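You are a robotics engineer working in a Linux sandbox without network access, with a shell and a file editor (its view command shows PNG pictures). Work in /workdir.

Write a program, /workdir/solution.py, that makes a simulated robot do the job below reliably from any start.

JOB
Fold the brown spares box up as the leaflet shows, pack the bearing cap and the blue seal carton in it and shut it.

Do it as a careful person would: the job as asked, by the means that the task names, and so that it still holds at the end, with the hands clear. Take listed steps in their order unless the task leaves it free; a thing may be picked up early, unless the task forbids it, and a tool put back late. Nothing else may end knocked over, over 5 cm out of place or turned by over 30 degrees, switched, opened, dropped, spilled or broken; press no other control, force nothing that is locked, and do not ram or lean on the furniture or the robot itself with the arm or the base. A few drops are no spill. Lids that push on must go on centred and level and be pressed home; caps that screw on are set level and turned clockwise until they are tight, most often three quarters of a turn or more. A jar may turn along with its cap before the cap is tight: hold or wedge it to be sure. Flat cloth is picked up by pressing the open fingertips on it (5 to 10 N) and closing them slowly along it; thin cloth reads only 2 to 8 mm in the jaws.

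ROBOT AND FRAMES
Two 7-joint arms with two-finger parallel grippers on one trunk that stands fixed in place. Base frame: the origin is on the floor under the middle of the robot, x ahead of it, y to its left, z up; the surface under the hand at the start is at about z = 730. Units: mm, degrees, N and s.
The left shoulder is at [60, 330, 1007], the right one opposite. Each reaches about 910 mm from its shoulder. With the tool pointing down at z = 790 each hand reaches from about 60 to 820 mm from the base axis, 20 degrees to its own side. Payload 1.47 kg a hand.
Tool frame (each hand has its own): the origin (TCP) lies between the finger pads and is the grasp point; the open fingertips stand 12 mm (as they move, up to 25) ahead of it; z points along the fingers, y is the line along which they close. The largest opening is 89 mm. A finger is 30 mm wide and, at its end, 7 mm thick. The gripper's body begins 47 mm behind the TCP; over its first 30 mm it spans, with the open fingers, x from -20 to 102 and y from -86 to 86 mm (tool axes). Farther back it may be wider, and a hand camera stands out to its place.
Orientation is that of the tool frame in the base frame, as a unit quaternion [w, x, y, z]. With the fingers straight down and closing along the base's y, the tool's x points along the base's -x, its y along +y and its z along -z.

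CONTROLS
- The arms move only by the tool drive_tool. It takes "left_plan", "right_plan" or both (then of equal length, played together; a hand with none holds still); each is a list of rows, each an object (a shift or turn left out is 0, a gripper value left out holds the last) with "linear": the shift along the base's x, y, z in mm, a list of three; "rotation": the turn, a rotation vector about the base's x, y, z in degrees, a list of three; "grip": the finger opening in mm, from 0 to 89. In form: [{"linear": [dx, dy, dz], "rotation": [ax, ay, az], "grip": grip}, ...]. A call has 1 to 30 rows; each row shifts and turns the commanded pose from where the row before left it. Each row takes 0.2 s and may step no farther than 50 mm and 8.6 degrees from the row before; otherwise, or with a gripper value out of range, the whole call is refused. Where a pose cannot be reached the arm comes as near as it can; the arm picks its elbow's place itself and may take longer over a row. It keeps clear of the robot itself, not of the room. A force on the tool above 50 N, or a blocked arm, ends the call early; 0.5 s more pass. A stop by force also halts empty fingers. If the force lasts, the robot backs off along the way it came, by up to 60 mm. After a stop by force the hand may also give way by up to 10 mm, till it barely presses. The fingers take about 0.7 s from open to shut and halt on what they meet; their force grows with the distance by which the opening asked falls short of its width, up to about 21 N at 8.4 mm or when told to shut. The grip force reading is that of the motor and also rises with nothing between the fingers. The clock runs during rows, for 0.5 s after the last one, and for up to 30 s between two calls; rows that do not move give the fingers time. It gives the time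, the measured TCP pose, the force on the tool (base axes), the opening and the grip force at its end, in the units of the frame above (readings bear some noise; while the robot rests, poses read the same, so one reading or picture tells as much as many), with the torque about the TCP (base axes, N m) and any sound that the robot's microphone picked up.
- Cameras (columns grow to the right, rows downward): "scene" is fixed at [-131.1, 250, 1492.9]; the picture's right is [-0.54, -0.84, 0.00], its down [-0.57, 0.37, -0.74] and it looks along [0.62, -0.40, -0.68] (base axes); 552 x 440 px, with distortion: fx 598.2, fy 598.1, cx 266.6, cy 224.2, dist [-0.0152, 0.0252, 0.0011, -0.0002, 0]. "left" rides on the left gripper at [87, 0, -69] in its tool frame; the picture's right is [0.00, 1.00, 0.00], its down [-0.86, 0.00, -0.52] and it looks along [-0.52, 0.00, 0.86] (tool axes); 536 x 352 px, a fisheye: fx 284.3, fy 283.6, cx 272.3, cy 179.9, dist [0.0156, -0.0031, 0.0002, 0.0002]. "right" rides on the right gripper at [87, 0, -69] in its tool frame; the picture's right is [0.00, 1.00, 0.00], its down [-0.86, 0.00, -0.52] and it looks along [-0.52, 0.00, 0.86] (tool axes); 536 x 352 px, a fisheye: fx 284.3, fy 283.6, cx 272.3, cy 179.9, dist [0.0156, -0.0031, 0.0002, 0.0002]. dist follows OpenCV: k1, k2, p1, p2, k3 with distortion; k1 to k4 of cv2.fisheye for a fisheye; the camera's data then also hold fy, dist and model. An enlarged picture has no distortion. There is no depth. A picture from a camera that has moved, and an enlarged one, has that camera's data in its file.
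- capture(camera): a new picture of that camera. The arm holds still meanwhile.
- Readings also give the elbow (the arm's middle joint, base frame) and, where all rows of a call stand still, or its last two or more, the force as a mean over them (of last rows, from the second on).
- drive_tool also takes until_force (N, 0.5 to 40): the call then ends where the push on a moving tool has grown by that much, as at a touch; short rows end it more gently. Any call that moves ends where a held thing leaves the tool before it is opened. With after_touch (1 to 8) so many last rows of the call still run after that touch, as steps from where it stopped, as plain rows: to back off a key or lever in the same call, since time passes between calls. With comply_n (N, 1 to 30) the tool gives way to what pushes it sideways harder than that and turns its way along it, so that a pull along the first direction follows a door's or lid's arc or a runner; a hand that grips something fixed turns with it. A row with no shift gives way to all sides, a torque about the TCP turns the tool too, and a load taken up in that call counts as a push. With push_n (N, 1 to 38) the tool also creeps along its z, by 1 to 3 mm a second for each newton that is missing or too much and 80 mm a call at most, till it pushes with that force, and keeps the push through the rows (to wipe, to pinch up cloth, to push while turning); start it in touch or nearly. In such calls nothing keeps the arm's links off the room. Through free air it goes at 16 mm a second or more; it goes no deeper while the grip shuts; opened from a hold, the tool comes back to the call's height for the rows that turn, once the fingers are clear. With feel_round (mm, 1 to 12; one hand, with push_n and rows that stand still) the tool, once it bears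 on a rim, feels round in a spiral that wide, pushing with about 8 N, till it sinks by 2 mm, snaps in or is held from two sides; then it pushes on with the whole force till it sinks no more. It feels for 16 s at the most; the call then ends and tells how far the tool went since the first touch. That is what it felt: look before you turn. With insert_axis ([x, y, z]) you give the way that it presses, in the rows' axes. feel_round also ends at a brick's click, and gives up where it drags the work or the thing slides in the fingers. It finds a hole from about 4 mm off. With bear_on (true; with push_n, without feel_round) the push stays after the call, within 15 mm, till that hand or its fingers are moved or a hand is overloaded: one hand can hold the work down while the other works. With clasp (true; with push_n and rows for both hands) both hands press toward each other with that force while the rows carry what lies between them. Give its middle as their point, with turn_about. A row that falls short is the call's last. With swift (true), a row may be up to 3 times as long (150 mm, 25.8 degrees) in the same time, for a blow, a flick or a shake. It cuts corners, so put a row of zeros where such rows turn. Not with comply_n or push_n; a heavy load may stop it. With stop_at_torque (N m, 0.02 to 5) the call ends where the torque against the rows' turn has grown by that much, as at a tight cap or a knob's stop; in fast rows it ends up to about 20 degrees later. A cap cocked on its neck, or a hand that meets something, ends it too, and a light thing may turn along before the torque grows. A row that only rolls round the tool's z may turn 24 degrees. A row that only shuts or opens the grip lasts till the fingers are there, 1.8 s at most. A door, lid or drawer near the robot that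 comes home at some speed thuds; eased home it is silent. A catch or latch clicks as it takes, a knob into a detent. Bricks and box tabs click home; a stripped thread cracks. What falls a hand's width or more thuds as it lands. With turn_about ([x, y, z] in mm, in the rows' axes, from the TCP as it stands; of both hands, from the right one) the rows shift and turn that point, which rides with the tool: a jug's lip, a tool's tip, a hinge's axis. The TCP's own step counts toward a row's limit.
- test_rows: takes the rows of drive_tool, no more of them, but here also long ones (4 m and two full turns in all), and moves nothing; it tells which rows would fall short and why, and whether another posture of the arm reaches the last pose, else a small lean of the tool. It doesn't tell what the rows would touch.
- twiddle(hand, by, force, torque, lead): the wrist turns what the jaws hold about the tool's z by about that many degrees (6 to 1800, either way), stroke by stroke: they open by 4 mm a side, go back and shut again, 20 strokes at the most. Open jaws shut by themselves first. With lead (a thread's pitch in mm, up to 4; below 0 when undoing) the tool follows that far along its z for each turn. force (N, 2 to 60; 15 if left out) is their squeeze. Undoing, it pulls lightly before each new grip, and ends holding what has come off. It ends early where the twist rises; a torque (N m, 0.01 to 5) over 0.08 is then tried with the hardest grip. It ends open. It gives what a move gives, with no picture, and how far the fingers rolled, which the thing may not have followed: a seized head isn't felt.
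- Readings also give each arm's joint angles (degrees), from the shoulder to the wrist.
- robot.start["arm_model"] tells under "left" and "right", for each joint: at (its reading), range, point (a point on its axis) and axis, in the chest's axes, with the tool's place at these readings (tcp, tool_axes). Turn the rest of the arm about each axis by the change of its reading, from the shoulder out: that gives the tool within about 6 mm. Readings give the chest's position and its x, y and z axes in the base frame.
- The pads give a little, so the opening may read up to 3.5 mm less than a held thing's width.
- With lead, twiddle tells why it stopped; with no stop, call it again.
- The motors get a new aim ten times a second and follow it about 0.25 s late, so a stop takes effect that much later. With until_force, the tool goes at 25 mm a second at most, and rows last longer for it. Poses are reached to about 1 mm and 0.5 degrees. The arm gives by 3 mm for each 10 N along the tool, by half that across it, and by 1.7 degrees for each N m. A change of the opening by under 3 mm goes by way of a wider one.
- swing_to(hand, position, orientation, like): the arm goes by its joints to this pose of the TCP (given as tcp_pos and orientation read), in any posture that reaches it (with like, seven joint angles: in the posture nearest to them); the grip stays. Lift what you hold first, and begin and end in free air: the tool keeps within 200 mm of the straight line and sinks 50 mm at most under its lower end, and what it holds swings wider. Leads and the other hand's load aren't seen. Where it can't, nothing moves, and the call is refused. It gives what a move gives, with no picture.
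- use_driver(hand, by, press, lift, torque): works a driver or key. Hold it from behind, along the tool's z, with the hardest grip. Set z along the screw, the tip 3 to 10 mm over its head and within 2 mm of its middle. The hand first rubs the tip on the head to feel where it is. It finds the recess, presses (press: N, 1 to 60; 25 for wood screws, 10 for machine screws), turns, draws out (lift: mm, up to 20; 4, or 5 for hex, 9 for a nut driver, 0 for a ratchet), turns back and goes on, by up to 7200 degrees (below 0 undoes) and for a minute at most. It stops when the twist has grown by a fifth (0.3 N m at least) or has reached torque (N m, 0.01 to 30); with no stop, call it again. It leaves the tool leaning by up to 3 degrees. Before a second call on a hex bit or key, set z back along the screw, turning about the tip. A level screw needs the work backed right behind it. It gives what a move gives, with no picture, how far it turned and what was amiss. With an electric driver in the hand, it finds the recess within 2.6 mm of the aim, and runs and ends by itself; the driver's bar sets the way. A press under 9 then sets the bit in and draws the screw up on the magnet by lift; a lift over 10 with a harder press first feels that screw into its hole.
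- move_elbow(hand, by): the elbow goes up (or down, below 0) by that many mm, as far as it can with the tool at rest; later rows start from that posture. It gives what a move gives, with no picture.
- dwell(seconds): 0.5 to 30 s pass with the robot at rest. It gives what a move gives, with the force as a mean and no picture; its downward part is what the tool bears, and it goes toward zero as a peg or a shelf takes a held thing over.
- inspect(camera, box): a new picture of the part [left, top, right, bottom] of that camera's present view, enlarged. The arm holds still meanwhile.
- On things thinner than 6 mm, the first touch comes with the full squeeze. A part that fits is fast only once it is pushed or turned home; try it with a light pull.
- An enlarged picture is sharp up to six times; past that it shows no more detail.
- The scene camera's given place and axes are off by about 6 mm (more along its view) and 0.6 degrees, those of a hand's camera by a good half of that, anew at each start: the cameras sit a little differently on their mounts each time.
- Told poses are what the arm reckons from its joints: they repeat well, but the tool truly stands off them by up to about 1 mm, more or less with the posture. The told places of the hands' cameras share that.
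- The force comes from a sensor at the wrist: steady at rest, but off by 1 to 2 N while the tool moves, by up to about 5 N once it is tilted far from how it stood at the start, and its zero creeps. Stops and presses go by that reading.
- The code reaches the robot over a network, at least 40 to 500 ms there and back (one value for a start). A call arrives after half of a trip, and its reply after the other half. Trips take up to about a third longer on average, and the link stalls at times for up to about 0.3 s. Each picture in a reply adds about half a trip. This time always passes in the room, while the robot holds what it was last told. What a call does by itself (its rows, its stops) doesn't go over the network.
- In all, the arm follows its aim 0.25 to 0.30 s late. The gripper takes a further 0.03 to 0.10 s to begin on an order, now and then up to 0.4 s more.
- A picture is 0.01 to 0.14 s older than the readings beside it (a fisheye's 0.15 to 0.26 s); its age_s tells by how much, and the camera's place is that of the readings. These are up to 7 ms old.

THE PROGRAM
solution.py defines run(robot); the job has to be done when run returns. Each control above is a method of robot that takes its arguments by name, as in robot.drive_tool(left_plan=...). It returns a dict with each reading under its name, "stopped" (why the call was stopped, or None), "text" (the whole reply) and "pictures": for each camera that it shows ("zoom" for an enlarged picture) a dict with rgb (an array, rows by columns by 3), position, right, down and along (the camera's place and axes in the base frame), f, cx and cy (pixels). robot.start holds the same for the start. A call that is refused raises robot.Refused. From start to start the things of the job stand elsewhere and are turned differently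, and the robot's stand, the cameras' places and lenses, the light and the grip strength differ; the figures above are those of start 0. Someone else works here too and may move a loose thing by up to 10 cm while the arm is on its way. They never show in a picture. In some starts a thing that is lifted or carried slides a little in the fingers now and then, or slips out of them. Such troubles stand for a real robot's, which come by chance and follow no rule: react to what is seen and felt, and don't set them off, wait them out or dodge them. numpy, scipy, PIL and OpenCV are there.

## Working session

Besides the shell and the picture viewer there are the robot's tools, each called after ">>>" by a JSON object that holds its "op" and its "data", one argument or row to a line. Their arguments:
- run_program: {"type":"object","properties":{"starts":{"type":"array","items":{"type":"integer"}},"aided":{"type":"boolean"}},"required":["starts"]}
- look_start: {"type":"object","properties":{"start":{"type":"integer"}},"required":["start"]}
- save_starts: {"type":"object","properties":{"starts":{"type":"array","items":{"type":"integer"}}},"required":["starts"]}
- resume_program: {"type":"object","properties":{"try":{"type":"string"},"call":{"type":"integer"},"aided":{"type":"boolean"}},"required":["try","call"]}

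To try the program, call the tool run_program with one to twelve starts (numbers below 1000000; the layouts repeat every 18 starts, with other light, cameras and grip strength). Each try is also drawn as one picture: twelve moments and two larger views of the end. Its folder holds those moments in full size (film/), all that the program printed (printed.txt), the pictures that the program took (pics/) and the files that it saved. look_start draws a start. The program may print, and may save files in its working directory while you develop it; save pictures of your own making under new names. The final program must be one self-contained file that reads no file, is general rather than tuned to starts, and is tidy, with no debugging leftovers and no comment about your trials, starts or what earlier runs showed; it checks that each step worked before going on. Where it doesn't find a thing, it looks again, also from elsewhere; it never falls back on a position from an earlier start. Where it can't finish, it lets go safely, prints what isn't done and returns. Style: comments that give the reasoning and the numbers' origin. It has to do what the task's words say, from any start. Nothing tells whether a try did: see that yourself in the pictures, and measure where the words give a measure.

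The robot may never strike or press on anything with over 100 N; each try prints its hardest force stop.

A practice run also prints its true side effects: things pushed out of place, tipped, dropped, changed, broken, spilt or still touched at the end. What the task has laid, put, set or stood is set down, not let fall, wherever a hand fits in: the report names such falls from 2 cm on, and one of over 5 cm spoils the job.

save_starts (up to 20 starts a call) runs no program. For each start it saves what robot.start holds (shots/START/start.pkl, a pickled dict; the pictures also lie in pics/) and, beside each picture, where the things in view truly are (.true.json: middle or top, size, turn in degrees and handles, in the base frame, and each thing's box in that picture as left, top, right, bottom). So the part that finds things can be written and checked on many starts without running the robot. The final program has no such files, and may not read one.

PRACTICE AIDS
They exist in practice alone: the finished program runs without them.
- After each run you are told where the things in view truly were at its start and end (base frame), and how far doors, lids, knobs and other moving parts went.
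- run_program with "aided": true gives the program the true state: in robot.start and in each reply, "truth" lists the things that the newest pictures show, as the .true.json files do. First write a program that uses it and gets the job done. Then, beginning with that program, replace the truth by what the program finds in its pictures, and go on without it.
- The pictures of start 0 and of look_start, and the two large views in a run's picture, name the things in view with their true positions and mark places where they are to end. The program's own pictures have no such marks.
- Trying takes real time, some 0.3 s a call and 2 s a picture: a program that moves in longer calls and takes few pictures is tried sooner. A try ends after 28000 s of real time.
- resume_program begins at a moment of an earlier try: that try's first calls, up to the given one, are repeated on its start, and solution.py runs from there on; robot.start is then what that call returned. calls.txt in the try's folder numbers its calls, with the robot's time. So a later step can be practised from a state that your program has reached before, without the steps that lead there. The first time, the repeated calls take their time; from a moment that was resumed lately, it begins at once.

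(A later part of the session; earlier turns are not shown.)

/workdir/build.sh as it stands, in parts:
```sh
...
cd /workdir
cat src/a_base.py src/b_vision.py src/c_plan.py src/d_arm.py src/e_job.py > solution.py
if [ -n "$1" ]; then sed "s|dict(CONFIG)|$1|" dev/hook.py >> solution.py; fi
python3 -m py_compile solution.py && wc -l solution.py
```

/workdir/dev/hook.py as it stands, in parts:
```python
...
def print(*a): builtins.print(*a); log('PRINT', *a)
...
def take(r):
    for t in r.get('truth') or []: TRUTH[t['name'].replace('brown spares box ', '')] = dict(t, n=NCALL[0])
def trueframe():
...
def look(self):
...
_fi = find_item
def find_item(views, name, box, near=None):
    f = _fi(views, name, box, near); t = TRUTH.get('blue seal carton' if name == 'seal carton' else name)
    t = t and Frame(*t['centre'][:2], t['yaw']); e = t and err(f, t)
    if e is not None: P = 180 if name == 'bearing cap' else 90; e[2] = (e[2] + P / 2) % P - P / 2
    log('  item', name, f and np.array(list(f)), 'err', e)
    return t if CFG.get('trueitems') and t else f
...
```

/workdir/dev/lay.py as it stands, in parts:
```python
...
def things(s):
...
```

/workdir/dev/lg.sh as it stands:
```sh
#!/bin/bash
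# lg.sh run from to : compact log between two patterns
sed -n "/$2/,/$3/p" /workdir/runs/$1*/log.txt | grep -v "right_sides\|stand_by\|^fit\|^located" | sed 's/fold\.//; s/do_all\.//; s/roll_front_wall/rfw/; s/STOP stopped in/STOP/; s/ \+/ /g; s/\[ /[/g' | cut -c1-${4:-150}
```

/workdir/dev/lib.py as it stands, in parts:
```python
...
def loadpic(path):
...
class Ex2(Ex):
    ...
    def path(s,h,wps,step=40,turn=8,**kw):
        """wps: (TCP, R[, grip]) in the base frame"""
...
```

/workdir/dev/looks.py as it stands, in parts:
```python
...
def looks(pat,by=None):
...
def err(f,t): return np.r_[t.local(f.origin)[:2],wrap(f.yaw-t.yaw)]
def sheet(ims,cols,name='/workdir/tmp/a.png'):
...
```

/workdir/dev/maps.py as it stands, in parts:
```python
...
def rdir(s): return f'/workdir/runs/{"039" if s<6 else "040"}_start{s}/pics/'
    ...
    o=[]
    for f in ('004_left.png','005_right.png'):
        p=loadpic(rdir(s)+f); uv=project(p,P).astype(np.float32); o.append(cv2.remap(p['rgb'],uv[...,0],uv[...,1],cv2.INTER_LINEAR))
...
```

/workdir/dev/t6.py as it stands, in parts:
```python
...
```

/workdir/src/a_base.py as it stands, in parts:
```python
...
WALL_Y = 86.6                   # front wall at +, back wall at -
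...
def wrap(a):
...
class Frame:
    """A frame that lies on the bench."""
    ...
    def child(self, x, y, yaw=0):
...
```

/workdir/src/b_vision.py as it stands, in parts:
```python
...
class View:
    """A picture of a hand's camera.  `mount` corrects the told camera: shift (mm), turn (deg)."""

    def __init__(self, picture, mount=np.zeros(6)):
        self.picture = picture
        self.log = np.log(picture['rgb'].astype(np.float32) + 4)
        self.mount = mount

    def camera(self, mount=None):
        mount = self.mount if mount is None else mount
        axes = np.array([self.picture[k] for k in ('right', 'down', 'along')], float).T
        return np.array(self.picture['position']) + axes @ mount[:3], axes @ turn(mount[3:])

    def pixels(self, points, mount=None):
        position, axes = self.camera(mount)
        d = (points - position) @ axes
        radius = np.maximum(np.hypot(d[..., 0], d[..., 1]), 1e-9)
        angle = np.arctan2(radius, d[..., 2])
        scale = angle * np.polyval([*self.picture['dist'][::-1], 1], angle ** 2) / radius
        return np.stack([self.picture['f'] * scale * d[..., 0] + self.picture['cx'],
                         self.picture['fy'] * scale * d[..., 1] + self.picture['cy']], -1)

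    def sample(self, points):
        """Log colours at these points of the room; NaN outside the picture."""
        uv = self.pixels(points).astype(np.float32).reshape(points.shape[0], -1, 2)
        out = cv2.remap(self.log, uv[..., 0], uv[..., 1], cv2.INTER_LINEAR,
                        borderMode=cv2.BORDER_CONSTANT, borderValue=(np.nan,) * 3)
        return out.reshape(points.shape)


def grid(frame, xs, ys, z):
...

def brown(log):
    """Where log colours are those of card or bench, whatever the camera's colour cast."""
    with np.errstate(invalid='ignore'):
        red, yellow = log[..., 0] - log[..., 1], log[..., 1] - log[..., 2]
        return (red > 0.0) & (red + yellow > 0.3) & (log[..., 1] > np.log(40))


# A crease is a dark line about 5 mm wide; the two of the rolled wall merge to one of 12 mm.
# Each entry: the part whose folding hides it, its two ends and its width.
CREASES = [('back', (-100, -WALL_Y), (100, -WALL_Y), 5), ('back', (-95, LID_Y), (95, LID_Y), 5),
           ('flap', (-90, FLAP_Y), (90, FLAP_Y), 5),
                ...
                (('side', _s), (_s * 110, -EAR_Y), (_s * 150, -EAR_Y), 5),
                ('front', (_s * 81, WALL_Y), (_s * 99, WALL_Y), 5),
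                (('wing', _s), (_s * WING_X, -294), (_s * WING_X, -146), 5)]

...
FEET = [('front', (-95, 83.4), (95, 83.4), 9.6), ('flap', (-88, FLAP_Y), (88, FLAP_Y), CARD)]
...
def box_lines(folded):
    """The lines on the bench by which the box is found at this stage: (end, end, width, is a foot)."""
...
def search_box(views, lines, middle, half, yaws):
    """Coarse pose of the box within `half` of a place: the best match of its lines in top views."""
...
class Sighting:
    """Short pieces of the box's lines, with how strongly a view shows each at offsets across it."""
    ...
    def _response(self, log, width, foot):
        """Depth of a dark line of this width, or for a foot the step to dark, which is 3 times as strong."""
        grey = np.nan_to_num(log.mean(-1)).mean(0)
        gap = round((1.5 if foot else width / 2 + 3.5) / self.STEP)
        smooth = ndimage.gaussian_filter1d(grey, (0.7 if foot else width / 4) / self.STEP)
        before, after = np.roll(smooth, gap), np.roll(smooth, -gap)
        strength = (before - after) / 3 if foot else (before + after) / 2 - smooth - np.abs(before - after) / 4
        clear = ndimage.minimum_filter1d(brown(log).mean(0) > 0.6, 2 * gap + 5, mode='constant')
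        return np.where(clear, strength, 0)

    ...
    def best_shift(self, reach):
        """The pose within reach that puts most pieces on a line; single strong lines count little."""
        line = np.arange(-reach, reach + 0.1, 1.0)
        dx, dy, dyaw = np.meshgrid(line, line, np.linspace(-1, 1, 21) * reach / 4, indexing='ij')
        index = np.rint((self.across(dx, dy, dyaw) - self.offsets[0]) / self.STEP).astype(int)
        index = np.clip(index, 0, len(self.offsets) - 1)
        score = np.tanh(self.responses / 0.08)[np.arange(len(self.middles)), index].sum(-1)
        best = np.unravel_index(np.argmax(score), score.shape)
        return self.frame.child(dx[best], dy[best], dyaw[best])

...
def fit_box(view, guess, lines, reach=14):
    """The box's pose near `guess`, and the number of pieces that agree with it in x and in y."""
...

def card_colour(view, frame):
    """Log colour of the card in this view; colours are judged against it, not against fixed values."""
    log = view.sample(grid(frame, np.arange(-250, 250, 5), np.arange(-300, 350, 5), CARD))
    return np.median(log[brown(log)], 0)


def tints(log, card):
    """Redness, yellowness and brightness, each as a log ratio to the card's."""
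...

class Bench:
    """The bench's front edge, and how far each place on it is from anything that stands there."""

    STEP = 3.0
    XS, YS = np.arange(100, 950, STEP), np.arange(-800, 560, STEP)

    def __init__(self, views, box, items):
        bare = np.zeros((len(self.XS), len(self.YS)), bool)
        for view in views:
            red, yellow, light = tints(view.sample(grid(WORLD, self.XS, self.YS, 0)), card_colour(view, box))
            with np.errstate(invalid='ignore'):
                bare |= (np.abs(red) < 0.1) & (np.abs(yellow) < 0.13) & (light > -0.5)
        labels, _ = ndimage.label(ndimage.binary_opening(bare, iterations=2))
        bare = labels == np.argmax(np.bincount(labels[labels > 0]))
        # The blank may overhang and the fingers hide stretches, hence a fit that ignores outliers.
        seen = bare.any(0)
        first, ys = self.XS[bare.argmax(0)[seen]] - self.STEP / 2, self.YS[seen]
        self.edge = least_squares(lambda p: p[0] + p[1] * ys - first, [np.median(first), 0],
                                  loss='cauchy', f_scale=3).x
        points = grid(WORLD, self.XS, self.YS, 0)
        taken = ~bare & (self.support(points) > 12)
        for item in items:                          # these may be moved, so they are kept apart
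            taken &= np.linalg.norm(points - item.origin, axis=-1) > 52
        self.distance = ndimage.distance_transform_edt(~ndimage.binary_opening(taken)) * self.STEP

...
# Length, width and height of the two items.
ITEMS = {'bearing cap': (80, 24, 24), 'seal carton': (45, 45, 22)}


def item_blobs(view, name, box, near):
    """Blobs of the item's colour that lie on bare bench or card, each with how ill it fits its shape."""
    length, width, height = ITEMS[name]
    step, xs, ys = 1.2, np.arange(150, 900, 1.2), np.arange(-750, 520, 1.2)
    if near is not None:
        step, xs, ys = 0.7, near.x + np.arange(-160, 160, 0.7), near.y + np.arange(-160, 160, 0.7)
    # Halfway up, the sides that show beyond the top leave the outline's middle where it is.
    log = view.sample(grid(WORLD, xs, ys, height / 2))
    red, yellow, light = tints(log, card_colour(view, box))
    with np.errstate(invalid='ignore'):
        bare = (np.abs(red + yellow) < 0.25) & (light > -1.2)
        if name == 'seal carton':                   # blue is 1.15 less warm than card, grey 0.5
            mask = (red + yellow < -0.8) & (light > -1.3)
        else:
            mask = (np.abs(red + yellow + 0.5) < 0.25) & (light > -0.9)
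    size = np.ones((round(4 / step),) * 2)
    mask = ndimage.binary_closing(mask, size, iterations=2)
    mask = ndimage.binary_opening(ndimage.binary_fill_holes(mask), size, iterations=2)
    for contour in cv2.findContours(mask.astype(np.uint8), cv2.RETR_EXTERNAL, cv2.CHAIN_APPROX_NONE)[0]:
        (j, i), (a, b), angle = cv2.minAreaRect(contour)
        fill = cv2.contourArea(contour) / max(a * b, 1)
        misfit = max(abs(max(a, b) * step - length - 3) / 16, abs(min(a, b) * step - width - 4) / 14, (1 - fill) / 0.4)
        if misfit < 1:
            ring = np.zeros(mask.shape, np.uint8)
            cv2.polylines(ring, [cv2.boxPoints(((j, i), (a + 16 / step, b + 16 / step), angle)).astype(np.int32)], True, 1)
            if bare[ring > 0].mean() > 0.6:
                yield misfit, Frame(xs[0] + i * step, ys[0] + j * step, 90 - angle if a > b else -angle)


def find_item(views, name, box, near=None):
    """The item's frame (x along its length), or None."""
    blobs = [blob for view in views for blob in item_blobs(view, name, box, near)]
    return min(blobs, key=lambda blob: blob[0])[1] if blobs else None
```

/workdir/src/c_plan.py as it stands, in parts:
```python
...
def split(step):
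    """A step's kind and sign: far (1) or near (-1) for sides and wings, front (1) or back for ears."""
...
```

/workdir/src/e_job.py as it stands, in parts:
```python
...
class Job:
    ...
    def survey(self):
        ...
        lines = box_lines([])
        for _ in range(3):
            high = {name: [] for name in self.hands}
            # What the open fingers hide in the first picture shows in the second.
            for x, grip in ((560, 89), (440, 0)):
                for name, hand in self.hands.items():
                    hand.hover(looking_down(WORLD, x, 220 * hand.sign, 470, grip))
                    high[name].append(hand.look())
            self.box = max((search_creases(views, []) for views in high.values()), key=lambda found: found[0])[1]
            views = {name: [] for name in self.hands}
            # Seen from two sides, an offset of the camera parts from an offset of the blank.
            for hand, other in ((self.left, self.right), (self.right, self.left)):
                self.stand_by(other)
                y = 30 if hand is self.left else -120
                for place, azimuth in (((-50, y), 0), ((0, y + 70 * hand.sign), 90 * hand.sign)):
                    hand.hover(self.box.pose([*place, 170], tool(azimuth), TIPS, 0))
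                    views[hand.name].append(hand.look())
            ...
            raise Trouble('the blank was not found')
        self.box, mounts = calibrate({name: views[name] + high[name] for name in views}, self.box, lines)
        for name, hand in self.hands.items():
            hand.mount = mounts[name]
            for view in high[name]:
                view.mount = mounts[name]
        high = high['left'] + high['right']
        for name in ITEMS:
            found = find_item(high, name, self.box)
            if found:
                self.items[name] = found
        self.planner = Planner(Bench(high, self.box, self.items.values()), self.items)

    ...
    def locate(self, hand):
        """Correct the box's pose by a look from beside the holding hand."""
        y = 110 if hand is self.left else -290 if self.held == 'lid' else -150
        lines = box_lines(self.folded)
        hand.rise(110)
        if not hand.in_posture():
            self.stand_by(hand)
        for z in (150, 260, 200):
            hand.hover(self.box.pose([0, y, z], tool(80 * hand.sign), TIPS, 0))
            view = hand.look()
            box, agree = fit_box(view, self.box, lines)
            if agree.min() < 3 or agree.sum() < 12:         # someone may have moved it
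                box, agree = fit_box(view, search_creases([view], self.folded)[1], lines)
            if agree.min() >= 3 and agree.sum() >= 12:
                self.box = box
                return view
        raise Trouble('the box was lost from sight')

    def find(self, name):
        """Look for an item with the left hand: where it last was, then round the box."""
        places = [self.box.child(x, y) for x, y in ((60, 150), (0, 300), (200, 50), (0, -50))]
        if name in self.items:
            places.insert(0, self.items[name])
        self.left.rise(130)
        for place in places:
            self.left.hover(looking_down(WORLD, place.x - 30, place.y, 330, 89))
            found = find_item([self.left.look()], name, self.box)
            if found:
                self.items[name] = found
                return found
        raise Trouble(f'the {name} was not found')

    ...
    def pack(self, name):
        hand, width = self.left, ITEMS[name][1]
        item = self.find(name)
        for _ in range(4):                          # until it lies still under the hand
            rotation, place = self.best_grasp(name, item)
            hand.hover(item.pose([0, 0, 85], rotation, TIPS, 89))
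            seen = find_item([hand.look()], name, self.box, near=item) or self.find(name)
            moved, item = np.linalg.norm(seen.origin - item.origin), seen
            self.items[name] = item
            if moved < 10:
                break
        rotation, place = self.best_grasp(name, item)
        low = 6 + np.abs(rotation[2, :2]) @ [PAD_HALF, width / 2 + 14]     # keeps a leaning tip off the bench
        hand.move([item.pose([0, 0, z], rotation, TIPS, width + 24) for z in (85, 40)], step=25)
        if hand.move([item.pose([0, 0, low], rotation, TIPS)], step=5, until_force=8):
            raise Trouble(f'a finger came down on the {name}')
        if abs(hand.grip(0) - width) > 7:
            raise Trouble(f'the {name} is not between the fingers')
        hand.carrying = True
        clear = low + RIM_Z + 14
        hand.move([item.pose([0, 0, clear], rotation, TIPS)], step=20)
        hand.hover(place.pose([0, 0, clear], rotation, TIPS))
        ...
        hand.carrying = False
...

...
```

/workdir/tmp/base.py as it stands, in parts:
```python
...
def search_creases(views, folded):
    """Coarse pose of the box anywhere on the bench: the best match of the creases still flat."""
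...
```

View /workdir/tmp/a.png

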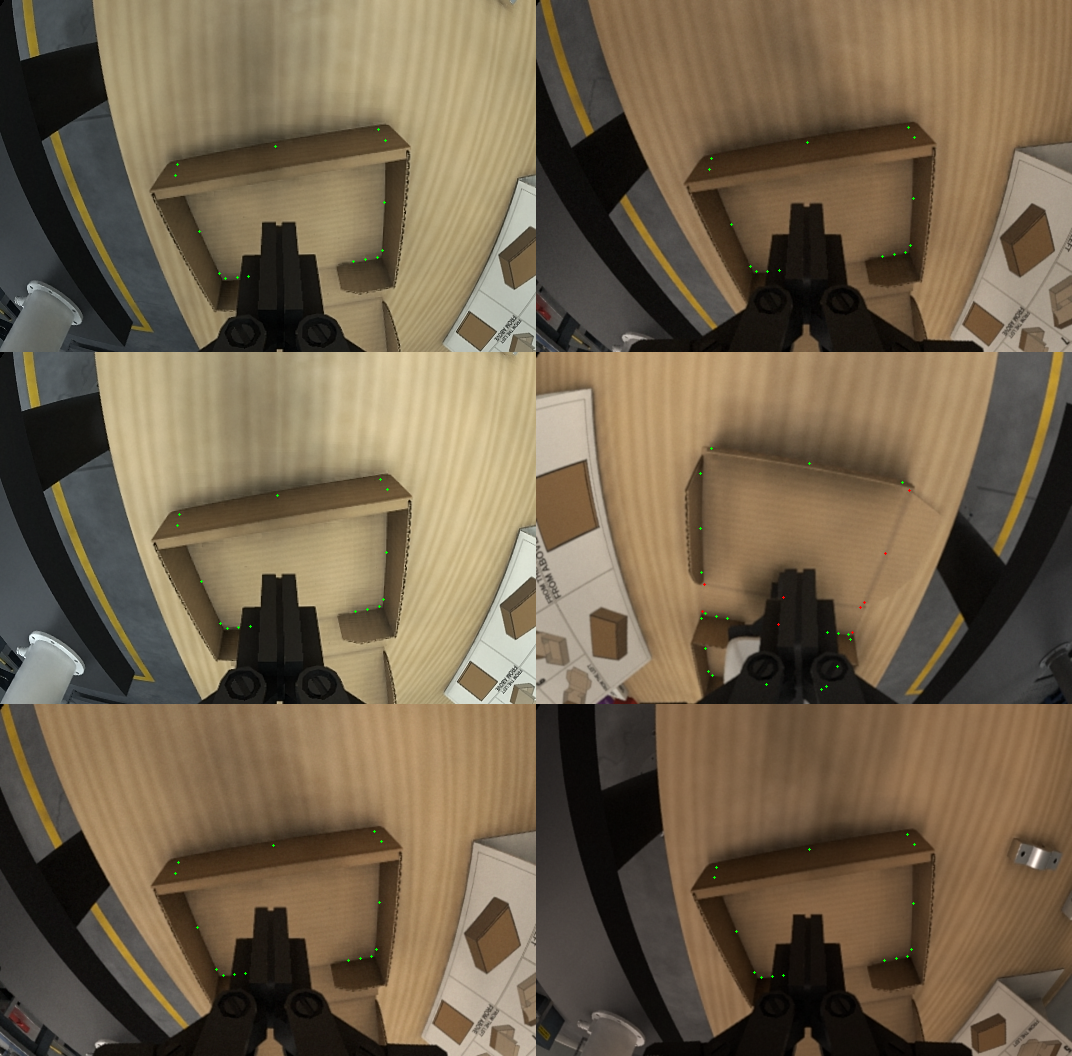

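```bash
cd /workdir && python3 - <<'E'
s=open('src/b_vision.py').read()
s=s.replace("""        strength = (before - after) / 3 if foot else (before + after) / 2 - smooth - np.abs(before - after) / 4
""","""        step = before - after
        if foot:                                    # less the slope of the soft shadow in front of it
            strength = (step - np.maximum(np.roll(step, 4 * gap), 0)) / 3
        else:
            strength = (before + after) / 2 - smooth - np.abs(step) / 4
""")
open('src/b_vision.py','w').write(s)
E
python3 dev/t6.py '048*' '05[01]*' '041_start9' '041_start13' | grep -v "^(False"
cat > dev/t7.py <<'E'
exec(open('/workdir/dev/looks.py').read())
import time; rng=np.random.default_rng(0)
for pat in sys.argv[1:]:
  o=[]
  for d in looks(pat,'locate'):
    t=Frame(*d['true']); L=box_lines(d['folded']); v=d['view']; g=t.child(*rng.uniform(-70,70,2),rng.uniform(-20,20)); t0=time.time()
    sc,f=search_box([v],L,g,130,g.yaw+np.arange(-30,31,2)); f2,n=fit_box(v,f,L); e=err(f2,t)
    o.append(f"{len(d['folded'])}:"+('ok' if np.abs(e).max()<2.5 else f"{err(f,t)}{e}{n}"))
  print(pat,' '.join(o),round(time.time()-t0,1))
E
python3 dev/t7.py 048_start13 048_start2 048_start16 '05[01]*' 041_start9
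```

```text
(True, (-101.5, -72), 'left') 92 0.5 1.3
(True, (-101.5, -72), 'right') 99 0.5 0.7
(True, (-97.0, -275), 'right') 30 0.0 1.1
(True, (-95, 83.4), 'left') 40 -0.0 0.4
(True, (-95, 83.4), 'right') 28 0.0 1.3
(True, (-88, -300.6), 'right') 23 0.5 0.5
(True, (-66, -83.2), 'right') 4 -1.0 1.0
(True, (66, -83.2), 'left') 3 1.0 0.8
(True, (66, -83.2), 'right') 14 1.0 1.2
(True, (97.0, -275), 'right') 75 -0.5 0.7
(True, (101.5, -72), 'left') 107 -0.0 0.9
(True, (101.5, -72), 'right') 213 -0.0 0.8
(0, 'right', 'base front') 6 mean [-0.6  0.2  0. ] max [1.2 0.9 0.2] n min [20. 23.] med [20.  25.5] []
(1, 'right', 'base front') 8 mean [-0.6  0.3 -0. ] max [1.1 1.2 0.1] n min [16. 20.] med [20.5 21.5] []
(1, 'right', None) 3 mean [-1.1  0.3  0. ] max [1.5 0.5 0.1] n min [21. 21.] med [21. 21.] []
(2, 'right', 'base front') 5 mean [-0.3  0.1 -0.1] max [0.8 0.8 0.2] n min [19. 17.] med [20. 18.] []
(3, 'left', 'base back') 5 mean [-0.8  0.1 -0. ] max [1.4 0.6 0.2] n min [11. 12.] med [12. 13.] []
(3, 'right', None) 1 mean [-1.  -0.1  0.1] max [1.  0.1 0.1] n min [19. 14.] med [19. 14.] []
(4, 'left', 'base back') 5 mean [-0.3  0.4 -0.1] max [1.  1.1 0.4] n min [10.  9.] med [14. 12.] []
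(4, 'right', None) 1 mean [-0.6  0.1 -0.1] max [0.6 0.1 0.1] n min [19. 11.] med [19. 11.] []
(5, 'right', 'lid') 6 mean [-0.2  0.5 -0.1] max [1.2 1.1 0.2] n min [15.  9.] med [16. 11.] []
(5, 'right', None) 2 mean [ 0.  -0.6 -0.1] max [0.1 0.7 0.1] n min [19. 13.] med [19. 13.] []
(6, 'right', 'lid') 7 mean [-0.3  2.6 -0.1] max [ 2.3 10.5  0.3] n min [13.  1.] med [15.  4.] [('048_start16_0169.pkl', array([-0.2, 10.5, -0.1])), ('051_start16_0174.pkl', array([-0.2,  8.6, -0.2]))]
(7, 'right', 'lid') 10 mean [-0.1 -0.  -0.1] max [ 0.9 18.1  0.2] n min [12.  0.] med [15.  4.] [('048_start16_0209.pkl', array([ -0.2, -18.1,  -0.1])), ('048_start2_0327.pkl', array([-0.3,  9.1, -0.1])), ('051_start16_0189.pkl', array([-0.2,  7.6, -0.2]))]
(7, 'right', None) 1 mean [-1.1  0.3 -0.1] max [1.1 0.3 0.1] n min [19. 11.] med [19. 11.] []
(8, 'right', 'base middle') 6 mean [-0.3 -0.2 -0.1] max [1.  1.  0.2] n min [ 9. 10.] med [18. 11.] []
(9, 'left', None) 10 mean [-0.1  4.6  0. ] max [ 0.7 15.6  0.2] n min [5. 0.] med [9.5 6. ] [('048_start16_0251.pkl', array([0.5, 7.9, 0.1])), ('041_start9_0247.pkl', array([-0.4,  8.1,  0.1])), ('041_start9_0269.pkl', array([-0.7, 15.5,  0.1]))]
048_start13 0:ok 1:ok 2:ok 3:ok 4:ok 5:ok 5:ok 6:ok 7:ok 8:ok 9:ok 0.3
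048_start2 0:ok 1:ok 1:ok 2:ok 3:ok 3:ok 4:ok 4:ok 5:ok 6:ok 7:ok 7:ok 7:ok 7:ok 0.4
048_start16 0:ok 1:ok 2:ok 3:ok 4:ok 5:ok 6:[-0.7 -0.9  0.3][-0.2 10.2 -0.1][16.  1.] 7:[ 0.4 -0.2 -0.4][-0.1 11.1 -0.1][15.  3.] 7:[-0.8 -0.2 -0.7][-0.3  9.6 -0.1][15.  3.] 8:ok 9:ok 0.3
05[01]* 6:ok 7:ok 8:ok 9:ok 5:ok 6:[ 1.3 60.3 -0.3][ 0.  61.6 -0.2][13.  1.] 7:[-5.4 60.6  1. ][ 0.2 61.5 -0.3][11.  1.] 8:ok 9:ok 0.2
041_start9 0:ok 1:ok 1:ok 2:ok 3:ok 4:ok 5:ok 6:ok 7:ok 8:ok 9:[-5.2 16.   0.5][-0.3 16.6  0.2][5. 1.] 9:[-6.6 15.7 -0.2][-0.6 15.7 -0.1][5. 0.] 9:[-4.2 15.1 -0.7][-0.5 15.1 -0. ][5. 0.] 0.2
```

```bash
cd /workdir && python3 - <<'E'
exec(open('/workdir/dev/looks.py').read())
for p,n in (('048_start16',251),('041_start9',269),('048_start13',234)):
    d=[d for d in looks(p) if d['call']==n][0]; t=Frame(*d['true']); v=d['view']
    for name,x,y in (('front',np.arange(-40,40,2),[84,86]),('floor',np.arange(-40,40,2),[20,30]),('side',[104,106],np.arange(-30,30,2)),('side-',[-104,-106],np.arange(-30,30,2)),('ear',np.arange(66,96),[-86,-88]),('finger',np.arange(-10,10),[-110,-120])):
        l=v.sample(grid(t,x,y,3)).reshape(-1,3); print(p,name,np.exp(l.mean(0)),np.round([(l[:,0]-l[:,1]).mean(),(l[:,0]-l[:,2]).mean(),(l[:,0]-l[:,2]).std()],2).tolist(),round(brown(l).mean(),2))
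d=[d for d in looks('048_start16') if d['call']==169][0]; t=Frame(*d['true']); v=d['view']
S=Sighting(v,t,[l for l in box_lines(d['folded']) if l[0][1]==l[1][1]],14)
for m,r in zip(S.middles,S.responses): print(m[:2],np.round(r[28:-28:4]*100).astype(int))
E
```

```text
048_start16 front [54.8 38.9 23.4] [0.3400000035762787, 0.8500000238418579, 0.03999999910593033] 0.36
048_start16 floor [131.1 103.4  73.5] [0.23999999463558197, 0.5799999833106995, 0.019999999552965164] 1.0
048_start16 side [63.8 47.6 31.1] [0.28999999165534973, 0.7200000286102295, 0.029999999329447746] 1.0
048_start16 side- [53.3 38.4 23.2] [0.33000001311302185, 0.8299999833106995, 0.03999999910593033] 0.25
048_start16 ear [42.9 30.9 18.9] [0.33000001311302185, 0.8199999928474426, 0.07000000029802322] 0.0
048_start16 finger [17.7 13.7  9.8] [0.25999999046325684, 0.5899999737739563, 0.12999999523162842] 0.0
041_start9 front [43.9 29.4 16.6] [0.4000000059604645, 0.9700000286102295, 0.03999999910593033] 0.0
041_start9 floor [113.4  86.4  60.6] [0.27000001072883606, 0.6299999952316284, 0.009999999776482582] 1.0
041_start9 side [62.6 45.6 30.2] [0.3199999928474426, 0.7300000190734863, 0.019999999552965164] 1.0
041_start9 side- [43.1 29.1 16. ] [0.38999998569488525, 0.9900000095367432, 0.05000000074505806] 0.0
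041_start9 ear [37.6 25.6 14.6] [0.3799999952316284, 0.949999988079071, 0.10999999940395355] 0.0
041_start9 finger [12.7  8.8  6.6] [0.36000001430511475, 0.6600000262260437, 0.23000000417232513] 0.0
048_start13 front [64.2 52.4 35.8] [0.20000000298023224, 0.5799999833106995, 0.029999999329447746] 1.0
048_start13 floor [149.9 133.   99.9] [0.11999999731779099, 0.4099999964237213, 0.009999999776482582] 1.0
048_start13 side [66.2 53.9 36.9] [0.20999999344348907, 0.5799999833106995, 0.019999999552965164] 1.0
048_start13 side- [63.4 52.8 36. ] [0.18000000715255737, 0.5699999928474426, 0.019999999552965164] 1.0
048_start13 ear [64.5 55.7 40.2] [0.15000000596046448, 0.4699999988079071, 0.029999999329447746] 1.0
048_start13 finger [27.1 25.9 22.4] [0.03999999910593033, 0.1899999976158142, 0.03999999910593033] 0.0
[-87.5 -86.6] [ -9  -9 -11 -12 -13 -13 -14 -15 -13   0   0   0   0   0   0]
[-62.5 -86.6] [0 0 0 0 0 0 0 0 0 0 0 0 0 0 0]
[-37.5 -86.6] [0 0 0 0 0 0 0 0 0 0 0 0 0 0 0]
[-12.5 -86.6] [0 0 0 0 0 0 0 0 0 0 0 0 0 0 0]
[ 12.5 -86.6] [0 0 0 0 0 0 0 0 0 0 0 0 0 0 0]
[ 37.5 -86.6] [-1 -2 -4 -6 -7 -6 -5 -5 -6 -5 -4 -4  0  0  0]
[ 62.5 -86.6] [ -7  -8 -10 -13 -16 -16 -17   0   0   0   0   0   0   0   0]
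[ 87.5 -86.6] [ -6  -7 -10 -13 -14 -14 -16 -20 -25 -21  -7   7  12  10   6]
[ -81.4 -137.5] [-1 -1 -1 -3 -5 -3  2  5  4  0 -4 -6 -7 -7 -7]
[ -54.3 -137.5] [-24   0   0   0   0   0   0   0   0   0   0   0   0   0   0]
[ -27.1 -137.5] [0 0 0 0 0 0 0 0 0 0 0 0 0 0 0]
[   0.  -137.5] [0 0 0 0 0 0 0 0 0 0 0 0 0 0 0]
[  27.1 -137.5] [ -5  -9 -12 -12  -7   0   7   7   1  -5  -6  -3  -1   0   0]
[  54.3 -137.5] [-1 -2 -3 -5 -7 -5  2  7  6  1 -4 -5 -3 -2 -1]
[  81.4 -137.5] [ 0  0 -1 -3 -4 -2  3  6  4 -1 -5 -5 -3 -3 -2]
[-81.4  78.6] [0 0 0 0 0 0 0 0 0 0 0 0 0 0 0]
[-54.3  78.6] [0 0 0 0 0 0 0 0 0 0 0 0 0 0 0]
[-27.1  78.6] [0 0 0 0 0 0 0 0 0 0 0 0 0 0 0]
[ 0.  78.6] [0 0 0 0 0 0 0 0 0 0 0 0 0 0 0]
[27.1 78.6] [0 0 0 0 0 0 0 0 0 0 0 0 0 0 0]
[54.3 78.6] [0 0 0 0 0 0 0 0 0 0 0 0 0 0 0]
[81.4 78.6] [0 0 0 0 0 0 0 0 0 0 0 0 0 0 0]
[ -75.4 -302.1] [  0   0   0   1   1   0   0  -1  -2  -4  -7 -11  -4   1   0]
[ -50.3 -302.1] [ 0 -1  0  0  1  1  0 -1 -3 -3 -4 -9  0  1 -2]
[ -25.1 -302.1] [  0   0   0   0   1   0   0  -1  -3  -3  -5 -10  -2   2  -1]
[   0.  -302.1] [ -1  -1   0   1   1   1   0  -1  -3  -3  -5 -10  -2   1  -1]
[  25.1 -302.1] [  0   1   1   1   1   0   0  -2  -3  -2  -4 -10  -4   1  -1]
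[  50.3 -302.1] [  1   0   0   0   1   1   0  -2  -4  -4  -6 -11  -5   1  -1]
[  75.4 -302.1] [  1   1   1   1   3   2   0  -2  -5  -6  -8 -12  -5   1  -1]
[ 81.  -84.7] [ 1  1  1  2  2  2  1  0  2  4  1 -6 -9 -7 -2]
[-81.  -84.7] [1 0 0 0 0 0 0 0 0 0 0 0 0 0 0]
```

```bash
cd /workdir && python3 - <<'E'
s=open('src/b_vision.py').read()
s=s.replace('''    """A picture of a hand's camera.  `mount` corrects the told camera: shift (mm), turn (deg)."""

    def __init__(self, picture, mount=np.zeros(6)):
        self.picture = picture
        self.log = np.log(picture['rgb'].astype(np.float32) + 4)
        self.mount = mount
''','''    """A picture of a hand's camera.  `mount` corrects the told camera: shift (mm), turn (deg).

    Colours are log ratios to that of the bench and the card, which fill most of every picture and
    are much alike.  That takes out the camera's brightness and colour cast."""

    def __init__(self, picture, mount=np.zeros(6)):
        self.picture, self.mount = picture, mount
        log = np.log(picture['rgb'].astype(np.float32) + 4)
        warm = log[..., 0] - log[..., 2] > 0.25
        bright = log[..., 1] > np.percentile(log[..., 1], 75) - 0.5
        self.log = log - np.median(log[warm & bright], 0)
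''')
a=s.index("def brown(log)"); b=s.index("# A crease is a dark line")
s=s[:a]+'''def brown(log):
    """Card or bench.  Shaded card is up to 1.25 darker, the fingers 1.6 or more; grey is 0.45 less warm."""
    with np.errstate(invalid='ignore'):
        return (log[..., 0] - log[..., 2] > -0.2) & (log[..., 1] > -1.42)


'''+s[b:]
a=s.index("def card_colour"); b=s.index("class Bench")
s=s[:a]+'''def tints(log):
    """Redness, yellowness and brightness."""
    d = cv2.GaussianBlur(log, (3, 3), 0)
    return d[..., 0] - d[..., 1], d[..., 1] - d[..., 2], d[..., 1]


'''+s[b:]
s=s.replace(", card_colour(view, box))",")").replace("def __init__(self, views, box, items)","def __init__(self, views, items)")
s=s.replace("def item_blobs(view, name, box, near)","def item_blobs(view, name, near)").replace("def find_item(views, name, box, near=None)","def find_item(views, name, near=None)").replace("item_blobs(view, name, box, near)","item_blobs(view, name, near)")
s=s.replace("CREASES = [('back', (-100, -WALL_Y), (100, -WALL_Y), 5), ","CREASES = [('back', (-38, -WALL_Y), (38, -WALL_Y), 5), ")
s=s.replace("""                ('front', (_s * 81, WALL_Y), (_s * 99, WALL_Y), 5),
""","""                (('ears', 1), (_s * 81, WALL_Y), (_s * 99, WALL_Y), 5),
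                (('ears', -1), (_s * 42, -WALL_Y), (_s * 99, -WALL_Y), 5),
""")
s=s.replace("score = np.tanh(self.responses / 0.08)[np.arange(len(self.middles)), index].sum(-1)","score = np.tanh(np.maximum(self.responses, 0) / 0.08)[np.arange(len(self.middles)), index].sum(-1)")
open('src/b_vision.py','w').write(s)
e=open('src/e_job.py').read()
e=e.replace("find_item(high, name, self.box)","find_item(high, name)").replace("Bench(high, self.box, ","Bench(high, ").replace("find_item([self.left.look()], name, self.box)","find_item([self.left.look()], name)").replace("name, self.box, near=item)","name, near=item)")
e=e.replace("search_creases(views, [])","search_box(views, lines, Frame(520, -150, 0), 330, np.arange(-70, 71, 1.5))")
e=e.replace("search_creases([view], self.folded)[1]","search_box([view], lines, self.box, 140, self.box.yaw + np.arange(-40, 41, 2))[1]")
e=e.replace("-290 if self.held == 'lid'","-340 if self.held == 'lid'")
open('src/e_job.py','w').write(e)
h=open('dev/hook.py').read()
h=h.replace("def find_item(views, name, box, near=None)","def find_item(views, name, near=None)").replace("_fi(views, name, box, near)","_fi(views, name, near)")
open('dev/hook.py','w').write(h)
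E
python3 dev/t6.py '048*' '05[01]*' '041_start9' '041_start13' | grep -v "^(False\|^(True"; python3 dev/t7.py 048_start16 '05[01]*' 041_start9
cat > dev/t8.py <<'E'
exec(open('/workdir/dev/looks.py').read())
sys.path.insert(0,'/workdir/dev')
from maps import rdir,things,loadpic
import time; L=box_lines([]); ims=[]
for s in range(18):
    V=[View(loadpic(rdir(s)+f)) for f in ('004_left.png','005_right.png')]; T=things(s); t0=time.time()
    t=T['brown spares box']; t=Frame(*t['centre'][:2],wrap(t['yaw']+180))
    sc,f=max((search_box([v],L,Frame(520,-150,0),330,np.arange(-70,71,1.5)) for v in V),key=lambda x:x[0]); t1=time.time()-t0
    o=[];its={}
    for name,tn in (('bearing cap','bearing cap'),('seal carton','blue seal carton')):
        k=T[tn]; its[name]=Frame(*k['centre'][:2],k['yaw'])
        for v in V:
            it=find_item([v],name); P=180 if name[0]=='b' else 90
            o.append('-' if it is None else str(np.round([it.x-k['centre'][0],it.y-k['centre'][1],(it.yaw-k['yaw']+P/2)%P-P/2]).astype(int)))
    b=Bench(V,its.values())
    print(' '.join(f'{s} {err(f,t).round()} {o} {b.edge*[1,1000]} {t1:.1f}s'.split()).replace("'",''))
    ims.append(np.dstack([np.clip(b.distance[::-1,::-1]*2+(b.distance[::-1,::-1]>0)*60,0,255).astype(np.uint8)[::2,::2]]*3))
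sheet(ims,4)
E
python3 dev/t8.py
```

```text
(0, 'right', 'base front') 6 mean [-0.6  0.2  0. ] max [1.2 0.9 0.2] n min [20. 23.] med [21. 25.] []
(1, 'right', 'base front') 8 mean [-0.6  0.3 -0. ] max [1.  1.1 0.2] n min [17. 19.] med [20.5 20.5] []
(1, 'right', None) 3 mean [-1.1  0.3  0. ] max [1.5 0.4 0.1] n min [21. 20.] med [21. 20.] []
(2, 'right', 'base front') 5 mean [-0.5  0.  -0. ] max [1.1 0.9 0.2] n min [20. 15.] med [21. 17.] []
(3, 'left', 'base back') 5 mean [-0.7  0.1 -0. ] max [1.2 0.7 0.2] n min [12. 11.] med [15. 12.] []
(3, 'right', None) 1 mean [-1.  -0.   0.1] max [1.  0.  0.1] n min [20. 13.] med [20. 13.] []
(4, 'left', 'base back') 5 mean [-0.5  0.4 -0.1] max [1.  0.8 0.3] n min [11. 10.] med [14. 11.] []
(4, 'right', None) 1 mean [-0.5  0.  -0.1] max [0.5 0.  0.1] n min [20. 10.] med [20. 10.] []
(5, 'right', 'lid') 6 mean [-0.2  0.5 -0.1] max [1.1 1.2 0.2] n min [15.  9.] med [16.  10.5] []
(5, 'right', None) 2 mean [-0.  -0.6 -0. ] max [0.2 0.8 0.1] n min [20. 12.] med [20.  12.5] []
(6, 'right', 'lid') 7 mean [-0.   0.  -0.1] max [0.6 0.8 0.2] n min [14.  3.] med [15.  4.] []
(7, 'right', 'lid') 10 mean [-0.2 -0.2 -0.1] max [1.  4.6 0.2] n min [12.  1.] med [15.  3.] [('048_start2_0253.pkl', array([-0.3, -4.6, -0.1]))]
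(7, 'right', None) 1 mean [-1.1  0.2 -0. ] max [1.1 0.2 0. ] n min [19. 12.] med [19. 12.] []
(8, 'right', 'base middle') 6 mean [-0.5 -0.1  0. ] max [1.1 1.  0.1] n min [19. 11.] med [19. 12.] []
(9, 'left', None) 10 mean [-0.3  0.2  0. ] max [0.7 0.7 0.2] n min [6. 7.] med [10.  7.] []
048_start16 0:ok 1:ok 2:ok 3:ok 4:ok 5:ok 6:ok 7:ok 7:ok 8:ok 9:ok 0.3
05[01]* 6:ok 7:ok 8:ok 9:ok 5:ok 6:ok 7:ok 8:ok 9:ok 0.3
041_start9 0:ok 1:ok 1:ok 2:ok 3:ok 4:ok 5:ok 6:ok 7:ok 8:ok 9:ok 9:ok 9:ok 0.4
0 [-2. 3. 0.] [[0 0 1], [-2 6 4], [1 0 0], [-2 7 0]] [276.7 -4. ] 5.7s
1 [-2. -0. 0.] [[-1 -2 -1], [-2 5 1], [1 0 1], -] [377.3 0.6] 5.5s
2 [ 3. 4. -1.] [[ 4 -3 0], [6 6 0], [ 3 -2 1], [5 7 0]] [380.8 0.4] 5.1s
3 [ 4. -1. 0.] [[5 0 0], [ 2 -8 -1], [ 4 1 -1], [ 2 -7 0]] [284.6 -0.4] 5.4s
4 [-3. 1. 1.] [[-3 3 0], [-5 11 1], [-5 2 1], [-9 7 2]] [270.3 -2.8] 5.4s
5 [-1. 0. 0.] [[-1 2 -1], [ 1 13 1], [-4 5 1], [5 8 1]] [274.2 3.1] 5.7s
6 [-0. 4. 1.] [[1 1 1], [1 5 0], [0 3 1], [3 1 1]] [184.6 2.9] 5.4s
7 [-1. 3. 1.] [-, -, [-4 -1 -2], [ 2 5 -2]] [226.4 -5.3] 5.5s
8 [-3. 0. -0.] [[-2 3 -1], [-3 4 0], [-4 2 -1], [-2 1 -1]] [278.5 0.3] 5.4s
9 [-2. -1. 0.] [[1 1 1], [-1 4 0], [ 0 1 -1], -] [279.8 -4.6] 5.3s
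10 [ 2. -4. -0.] [[10 1 -1], [5 6 1], [4 1 0], [0 3 1]] [278.7 -0.2] 5.2s
11 [6. 1. 0.] [[0 3 1], [-2 8 2], [2 5 0], [0 7 0]] [226.5 6.9] 5.5s
12 [ 4. -1. 0.] [[ 1 8 -1], [ 5 6 -2], -, -] [281.4 2.1] 5.4s
13 [-0. -4. -1.] [[ 3 -5 0], [201 172 -48], [-2 -8 1], [-1 -6 1]] [323.6 -4.1] 5.3s
14 [ 1. 3. -0.] [[-1 -1 -1], [ 6 12 0], [-1 -2 -1], [ 0 9 -1]] [275.4 -8.5] 4.9s
15 [-2. 4. -0.] [[4 2 0], [ 2 12 1], [4 3 0], [ 2 10 -2]] [278.8 1.5] 4.8s
16 [ 7. 2. -0.] [[ 7 6 -1], [481 134 60], [10 3 -1], [ 4 13 1]] [329.8 -0.8] 4.8s
17 [2. 1. 0.] [[ 2 -1 1], [2 3 1], [-1 -3 1], [1 2 1]] [231.7 -3.1] 4.5s
```

```bash
cd /workdir
dev/lg.sh 048_start16 "=====.*wing', -1" "=====.*back" 150 | head -44; grep -h "fold_panel.scoop.*g7[5-7]\.[5-9]\|fold.fold_panel.*g2[45]" runs/048_start13/log.txt runs/05[01]*/log.txt | cut -d' ' -f4- | cut -c1-110 | awk 'NR%1==0' | tail -24
```

```text
===== ('make_ready', ('wing', -1), 14) call 181 [514.4 -35. -4.4] Ls=90 Rs=90 LF=90 RF=90 LB=89 RB=86 fw=90 wt=81 iw=98 Lw=84 fl=79
182 387s locate.hover r [0.2 -289.9 149.7] F [0.1 0.2 -0.1] g0.0 o [-2 1 28] | | [-1.5 0.9 1.2]
185 390s scoop.hover r [-96.5 -246.9 111.7] F [-0.1 0.5 0. ] g74.4 o [-2 1 27] | | [0. 0. 0.]
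186 393s fold_panel.scoop r [-96.2 -246.9 11.8] F [0.1 0.5 0.1] g74.4 o [-2 1 28] | | [0. 0. 0.]
187 395s scoop.touch r [-96.3 -247. 6.1] F [-0.1 0.5 0.2] g74.4 o [-2 1 28] | | [0. 0. 0.] T
188 396s fold_panel.scoop r [-111.7 -247.3 6.9] F [0.1 0. 0.4] g74.4 o [-2 1 28] | | [0. 0. 0.]
189 398s scoop.touch r [-111.9 -247.1 3.6] F [0.5 0.2 0. ] g74.4 o [-2 1 28] | | [0. 0. 0.] T
190 400s fold_panel.scoop r [-102.4 -246.5 3. ] F [-7.1 0.9 4.7] g76.8 o [-2 1 27] | | [0. 0. 0.]
191 401s fold_panel.scoop r [-102.2 -246.6 2.8] F [-8.1 1.1 4.3] g76.8 o [-1 1 27] | | [0. 0. 0.]
192 406s fold_panel.scoop r [-95.4 -245.2 31.1] F [-8.4 -2.1 -2.7] g76.4 o [2 -1 26] | lid=6 Rw=13 | [1.6 0.5 -1.9]
193 411s fold_panel r [-47.2 -244.6 15.9] F [-0.2 0.9 0. ] g25.6 o [3 1 27] | lid=0 Rw=0 | [4.3 -1.3 -3.7]
195 415s fold_panel r [-93.1 -244.9 38.3] F [-0.8 -0.2 0.6] g41.6 o [3 0 27] | | [4.5 -1.3 -3.7]
196 417s fold_panel.rise r [-93. -245.2 110.8] F [-0.3 0.5 0.6] g41.6 o [3 0 27] | | [4.5 -1.3 -3.7]
PRINT Trying again: the panel slid off the finger
197 418s get_clear.grip r [-94.3 -245. 113.7] F [-0.8 -0.1 0.4] g61.6 o [3 0 28] | | [4.5 -1.3 -3.7]
198 419s get_clear.rise r [-94.1 -245.4 134.1] F [-0.8 0. 0. ] g61.6 o [3 0 28] | | [4.6 -1.3 -3.7]
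199 421s get_clear.rise l [1.7 -155.1 8.3] F [2.6 -0.1 5.2] g0.0 o [-1 0 0] | | [10.5 -4.9 -3.4]
200 422s get_clear.rise l [-2.2 -153.5 125.5] F [0.1 0.5 0.1] g0.0 o [0 0 0] | | [11.5 -5.4 -3.4]
===== ('make_ready', ('wing', -1), 10) call 200 [515.8 -36.1 -5.6] Ls=90 Rs=90 LF=90 RF=90 LB=89 RB=86 fw=90 wt=81 iw=98 Lw=84 fl=79
202 426s hold.hover l [-3.4 -162.9 111.6] F [-0. 0.3 -0.1] g0.0 o [0 1 0] | | [11.5 -5.4 -3.4]
203 428s make_ready.hold l [-3.8 -162.7 12.2] F [0.2 0.2 0.2] g0.0 o [0 1 0] | | [11.5 -5.4 -3.4]
204 430s bear_down.touch l [-3. -163. 8.6] F [0.1 0.4 0.8] g0.0 o [0 1 0] | | [11.2 -5.2 -3.5] T
205 432s hold.bear_down l [-0.6 -165.4 7.9] F [-9. 8.3 28.6] g0.0 o [0 1 0] | | [9.1 -2.9 -3.6]
206 434s hold.bear_down l [-0.7 -165.3 8.2] F [1.3 -1.2 27.6] g0.0 o [0 1 0] | | [9.1 -2.9 -3.6]
207 435s locate.hover r [0.2 -289.9 150.4] F [0.3 0.9 0.1] g0.0 o [1 -1 28] | | [9.1 -2.9 -3.6]
210 439s scoop.hover r [-96.6 -247.3 112.7] F [0.3 0.2 0. ] g74.8 o [1 -1 28] | | [0. 0. 0.]
211 441s fold_panel.scoop r [-96.7 -246.7 12.2] F [0.2 0.3 0.2] g74.8 o [1 0 29] | | [0. 0. 0.]
212 442s scoop.touch r [-96.6 -247.1 6.3] F [0.3 1. 0.3] g74.8 o [0 0 30] | | [0. 0. 0.] T
213 444s fold_panel.scoop r [-111.5 -247. 6.9] F [0.5 0.5 -0.3] g74.8 o [1 -1 28] | | [0. 0. 0.]
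214 446s scoop.touch r [-111.5 -247.2 3.7] F [0.5 0.8 -0.2] g74.8 o [1 -1 28] | | [-0.1 -0.1 0. ] T
215 448s fold_panel.scoop r [-102.3 -246.6 2.7] F [-7.3 -0.5 6.4] g77.2 o [1 -1 28] | | [-0.1 -0.1 0. ]
216 449s fold_panel.scoop r [-102. -246.6 2.8] F [-8.2 -0.8 5.8] g77.6 o [1 -1 28] | | [-0.1 -0.1 0. ]
217 454s fold_panel.scoop r [-95.7 -242. 33. ] F [-9.4 0.2 0.1] g77.2 o [2 -1 27] | Rw=33 | [0.3 -0.1 -0.3]
218 458s fold_panel r [-49.1 -244.7 15.8] F [-2.9 1.2 3.1] g26.4 o [2 -1 28] | Rw=158 | [0.5 -0.1 -0.4]
220 462s fold_panel r [-93.6 -244.4 36.4] F [-0.3 -0. 0.2] g41.2 o [2 -2 27] | Rw=86 | [0.5 -0.1 -0.4]
221 464s fold_panel.rise r [-93.6 -244.3 112.1] F [-0.2 0.6 0.5] g41.2 o [2 -1 28] | | [0.5 -0.1 -0.4]
===== ('make_ready', 'back', 72) call 221 [506.8 -32.9 -2.1] Ls=90 Rs=90 LF=90 RF=90 LB=89 RB=86 fw=90 wt=81 iw=98 Lw=84 Rw=86 fl=79
r [114.7 -48.2 5.1] F [8.4 0.6 0. ] g76.8 o [-1 1 28] | Ls=2 | [-0. 0. -0.]
r [ 53.5 -45.6 28.3] F [ 2.6 0.2 12.5] g25.2 o [-2 0 28] | Ls=140 LF=-10 LB=-10 | [2.2 0.3 1.1]
r [ 53.1 -45.8 24. ] F [ 3.4 -0.2 14.4] g25.7 o [-2 0 28] | Ls=146 LF=-25 LB=-25 | [2.2 0.3 1.1]
r [ 51.9 -45.6 20.8] F [ 3.9 0.1 13.8] g25.7 o [-2 0 28] | Ls=151 LF=-42 LB=-42 | [2.2 0.3 1.1]
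r [-115.1 -47.8 2.8] F [-8.4 -0.4 6.4] g76.8 o [-2 0 28] | | [-0.3 -0. -0. ]
r [-104. -44.4 36.4] F [-6.8 -0. -0.1] g75.7 o [ 1 -1 27] | Rs=33 | [-3.1 -0. -1.1]
r [ 3. -305.9 3.2] F [ 1.4 -8.5 0.3] g76.8 o [-1 1 29] | | [0. 0. 0.]
r [ 1.4 -256.2 22.2] F [ 0.6 -2.4 1.7] g25.2 o [-2 2 28] | lid=0 fl=146 | [-0.3 -0.9 0.1]
r [ 48.4 -244.2 17. ] F [2.3 0.7 3.5] g24.8 o [-3 2 28] | Lw=156 | [-0.9 0.6 0.9]
r [-102.5 -246.2 3. ] F [-6.9 -0.2 5.1] g76.8 o [-2 1 28] | | [0. 0. 0.]
r [ -93.6 -242.1 33.2] F [-4.5 -2.2 -2.8] g75.7 o [ 1 -1 27] | Rw=33 | [ 0.1 -0.1 -0.8]
r [ 102.1 -242.1 5. ] F [ 8.5 -0.1 -0.3] g76.8 o [-2 2 28] | Lw=3 | [0. 0. 0.]
r [ 47.2 -240. 12.7] F [-0.2 -0.2 4.2] g25.2 o [-2 1 28] | Lw=163 | [-0.9 0.8 0.8]
r [ -46.9 -240.5 11.7] F [-2. 0.4 3.6] g25.7 o [ 1 -1 26] | Rw=164 | [ 0.1 -0.4 -0.7]
r [ 0.2 -260.5 26.4] F [-0.5 -2.2 1.1] g25.6 o [ 0 1 28] | fl=137 | [ 0.3 -0.9 -0.2]
r [ 102.1 -242.5 4.7] F [7. 1.4 0.4] g76.8 o [ 0 1 28] | Lw=2 | [-0.1 0.1 0. ]
r [ 92.5 -240.1 33.8] F [ 6.1 0.7 -2.3] g76.8 o [-2 1 29] | Lw=34 fl=75 | [-1.3 0.8 1. ]
r [ 48. -240.6 14.7] F [-0.1 0.8 4.3] g25.6 o [-2 1 29] | Lw=159 | [-1.2 0.7 1. ]
r [-102.1 -242.4 2.8] F [-8. 1.1 3.9] g77.6 o [-1 0 27] | | [0. 0. 0.]
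r [ -48.3 -240.8 15.2] F [-0.4 -0.5 3.5] g25.2 o [ 0 0 27] | Rw=159 | [-0. -0.5 -0.3]
```

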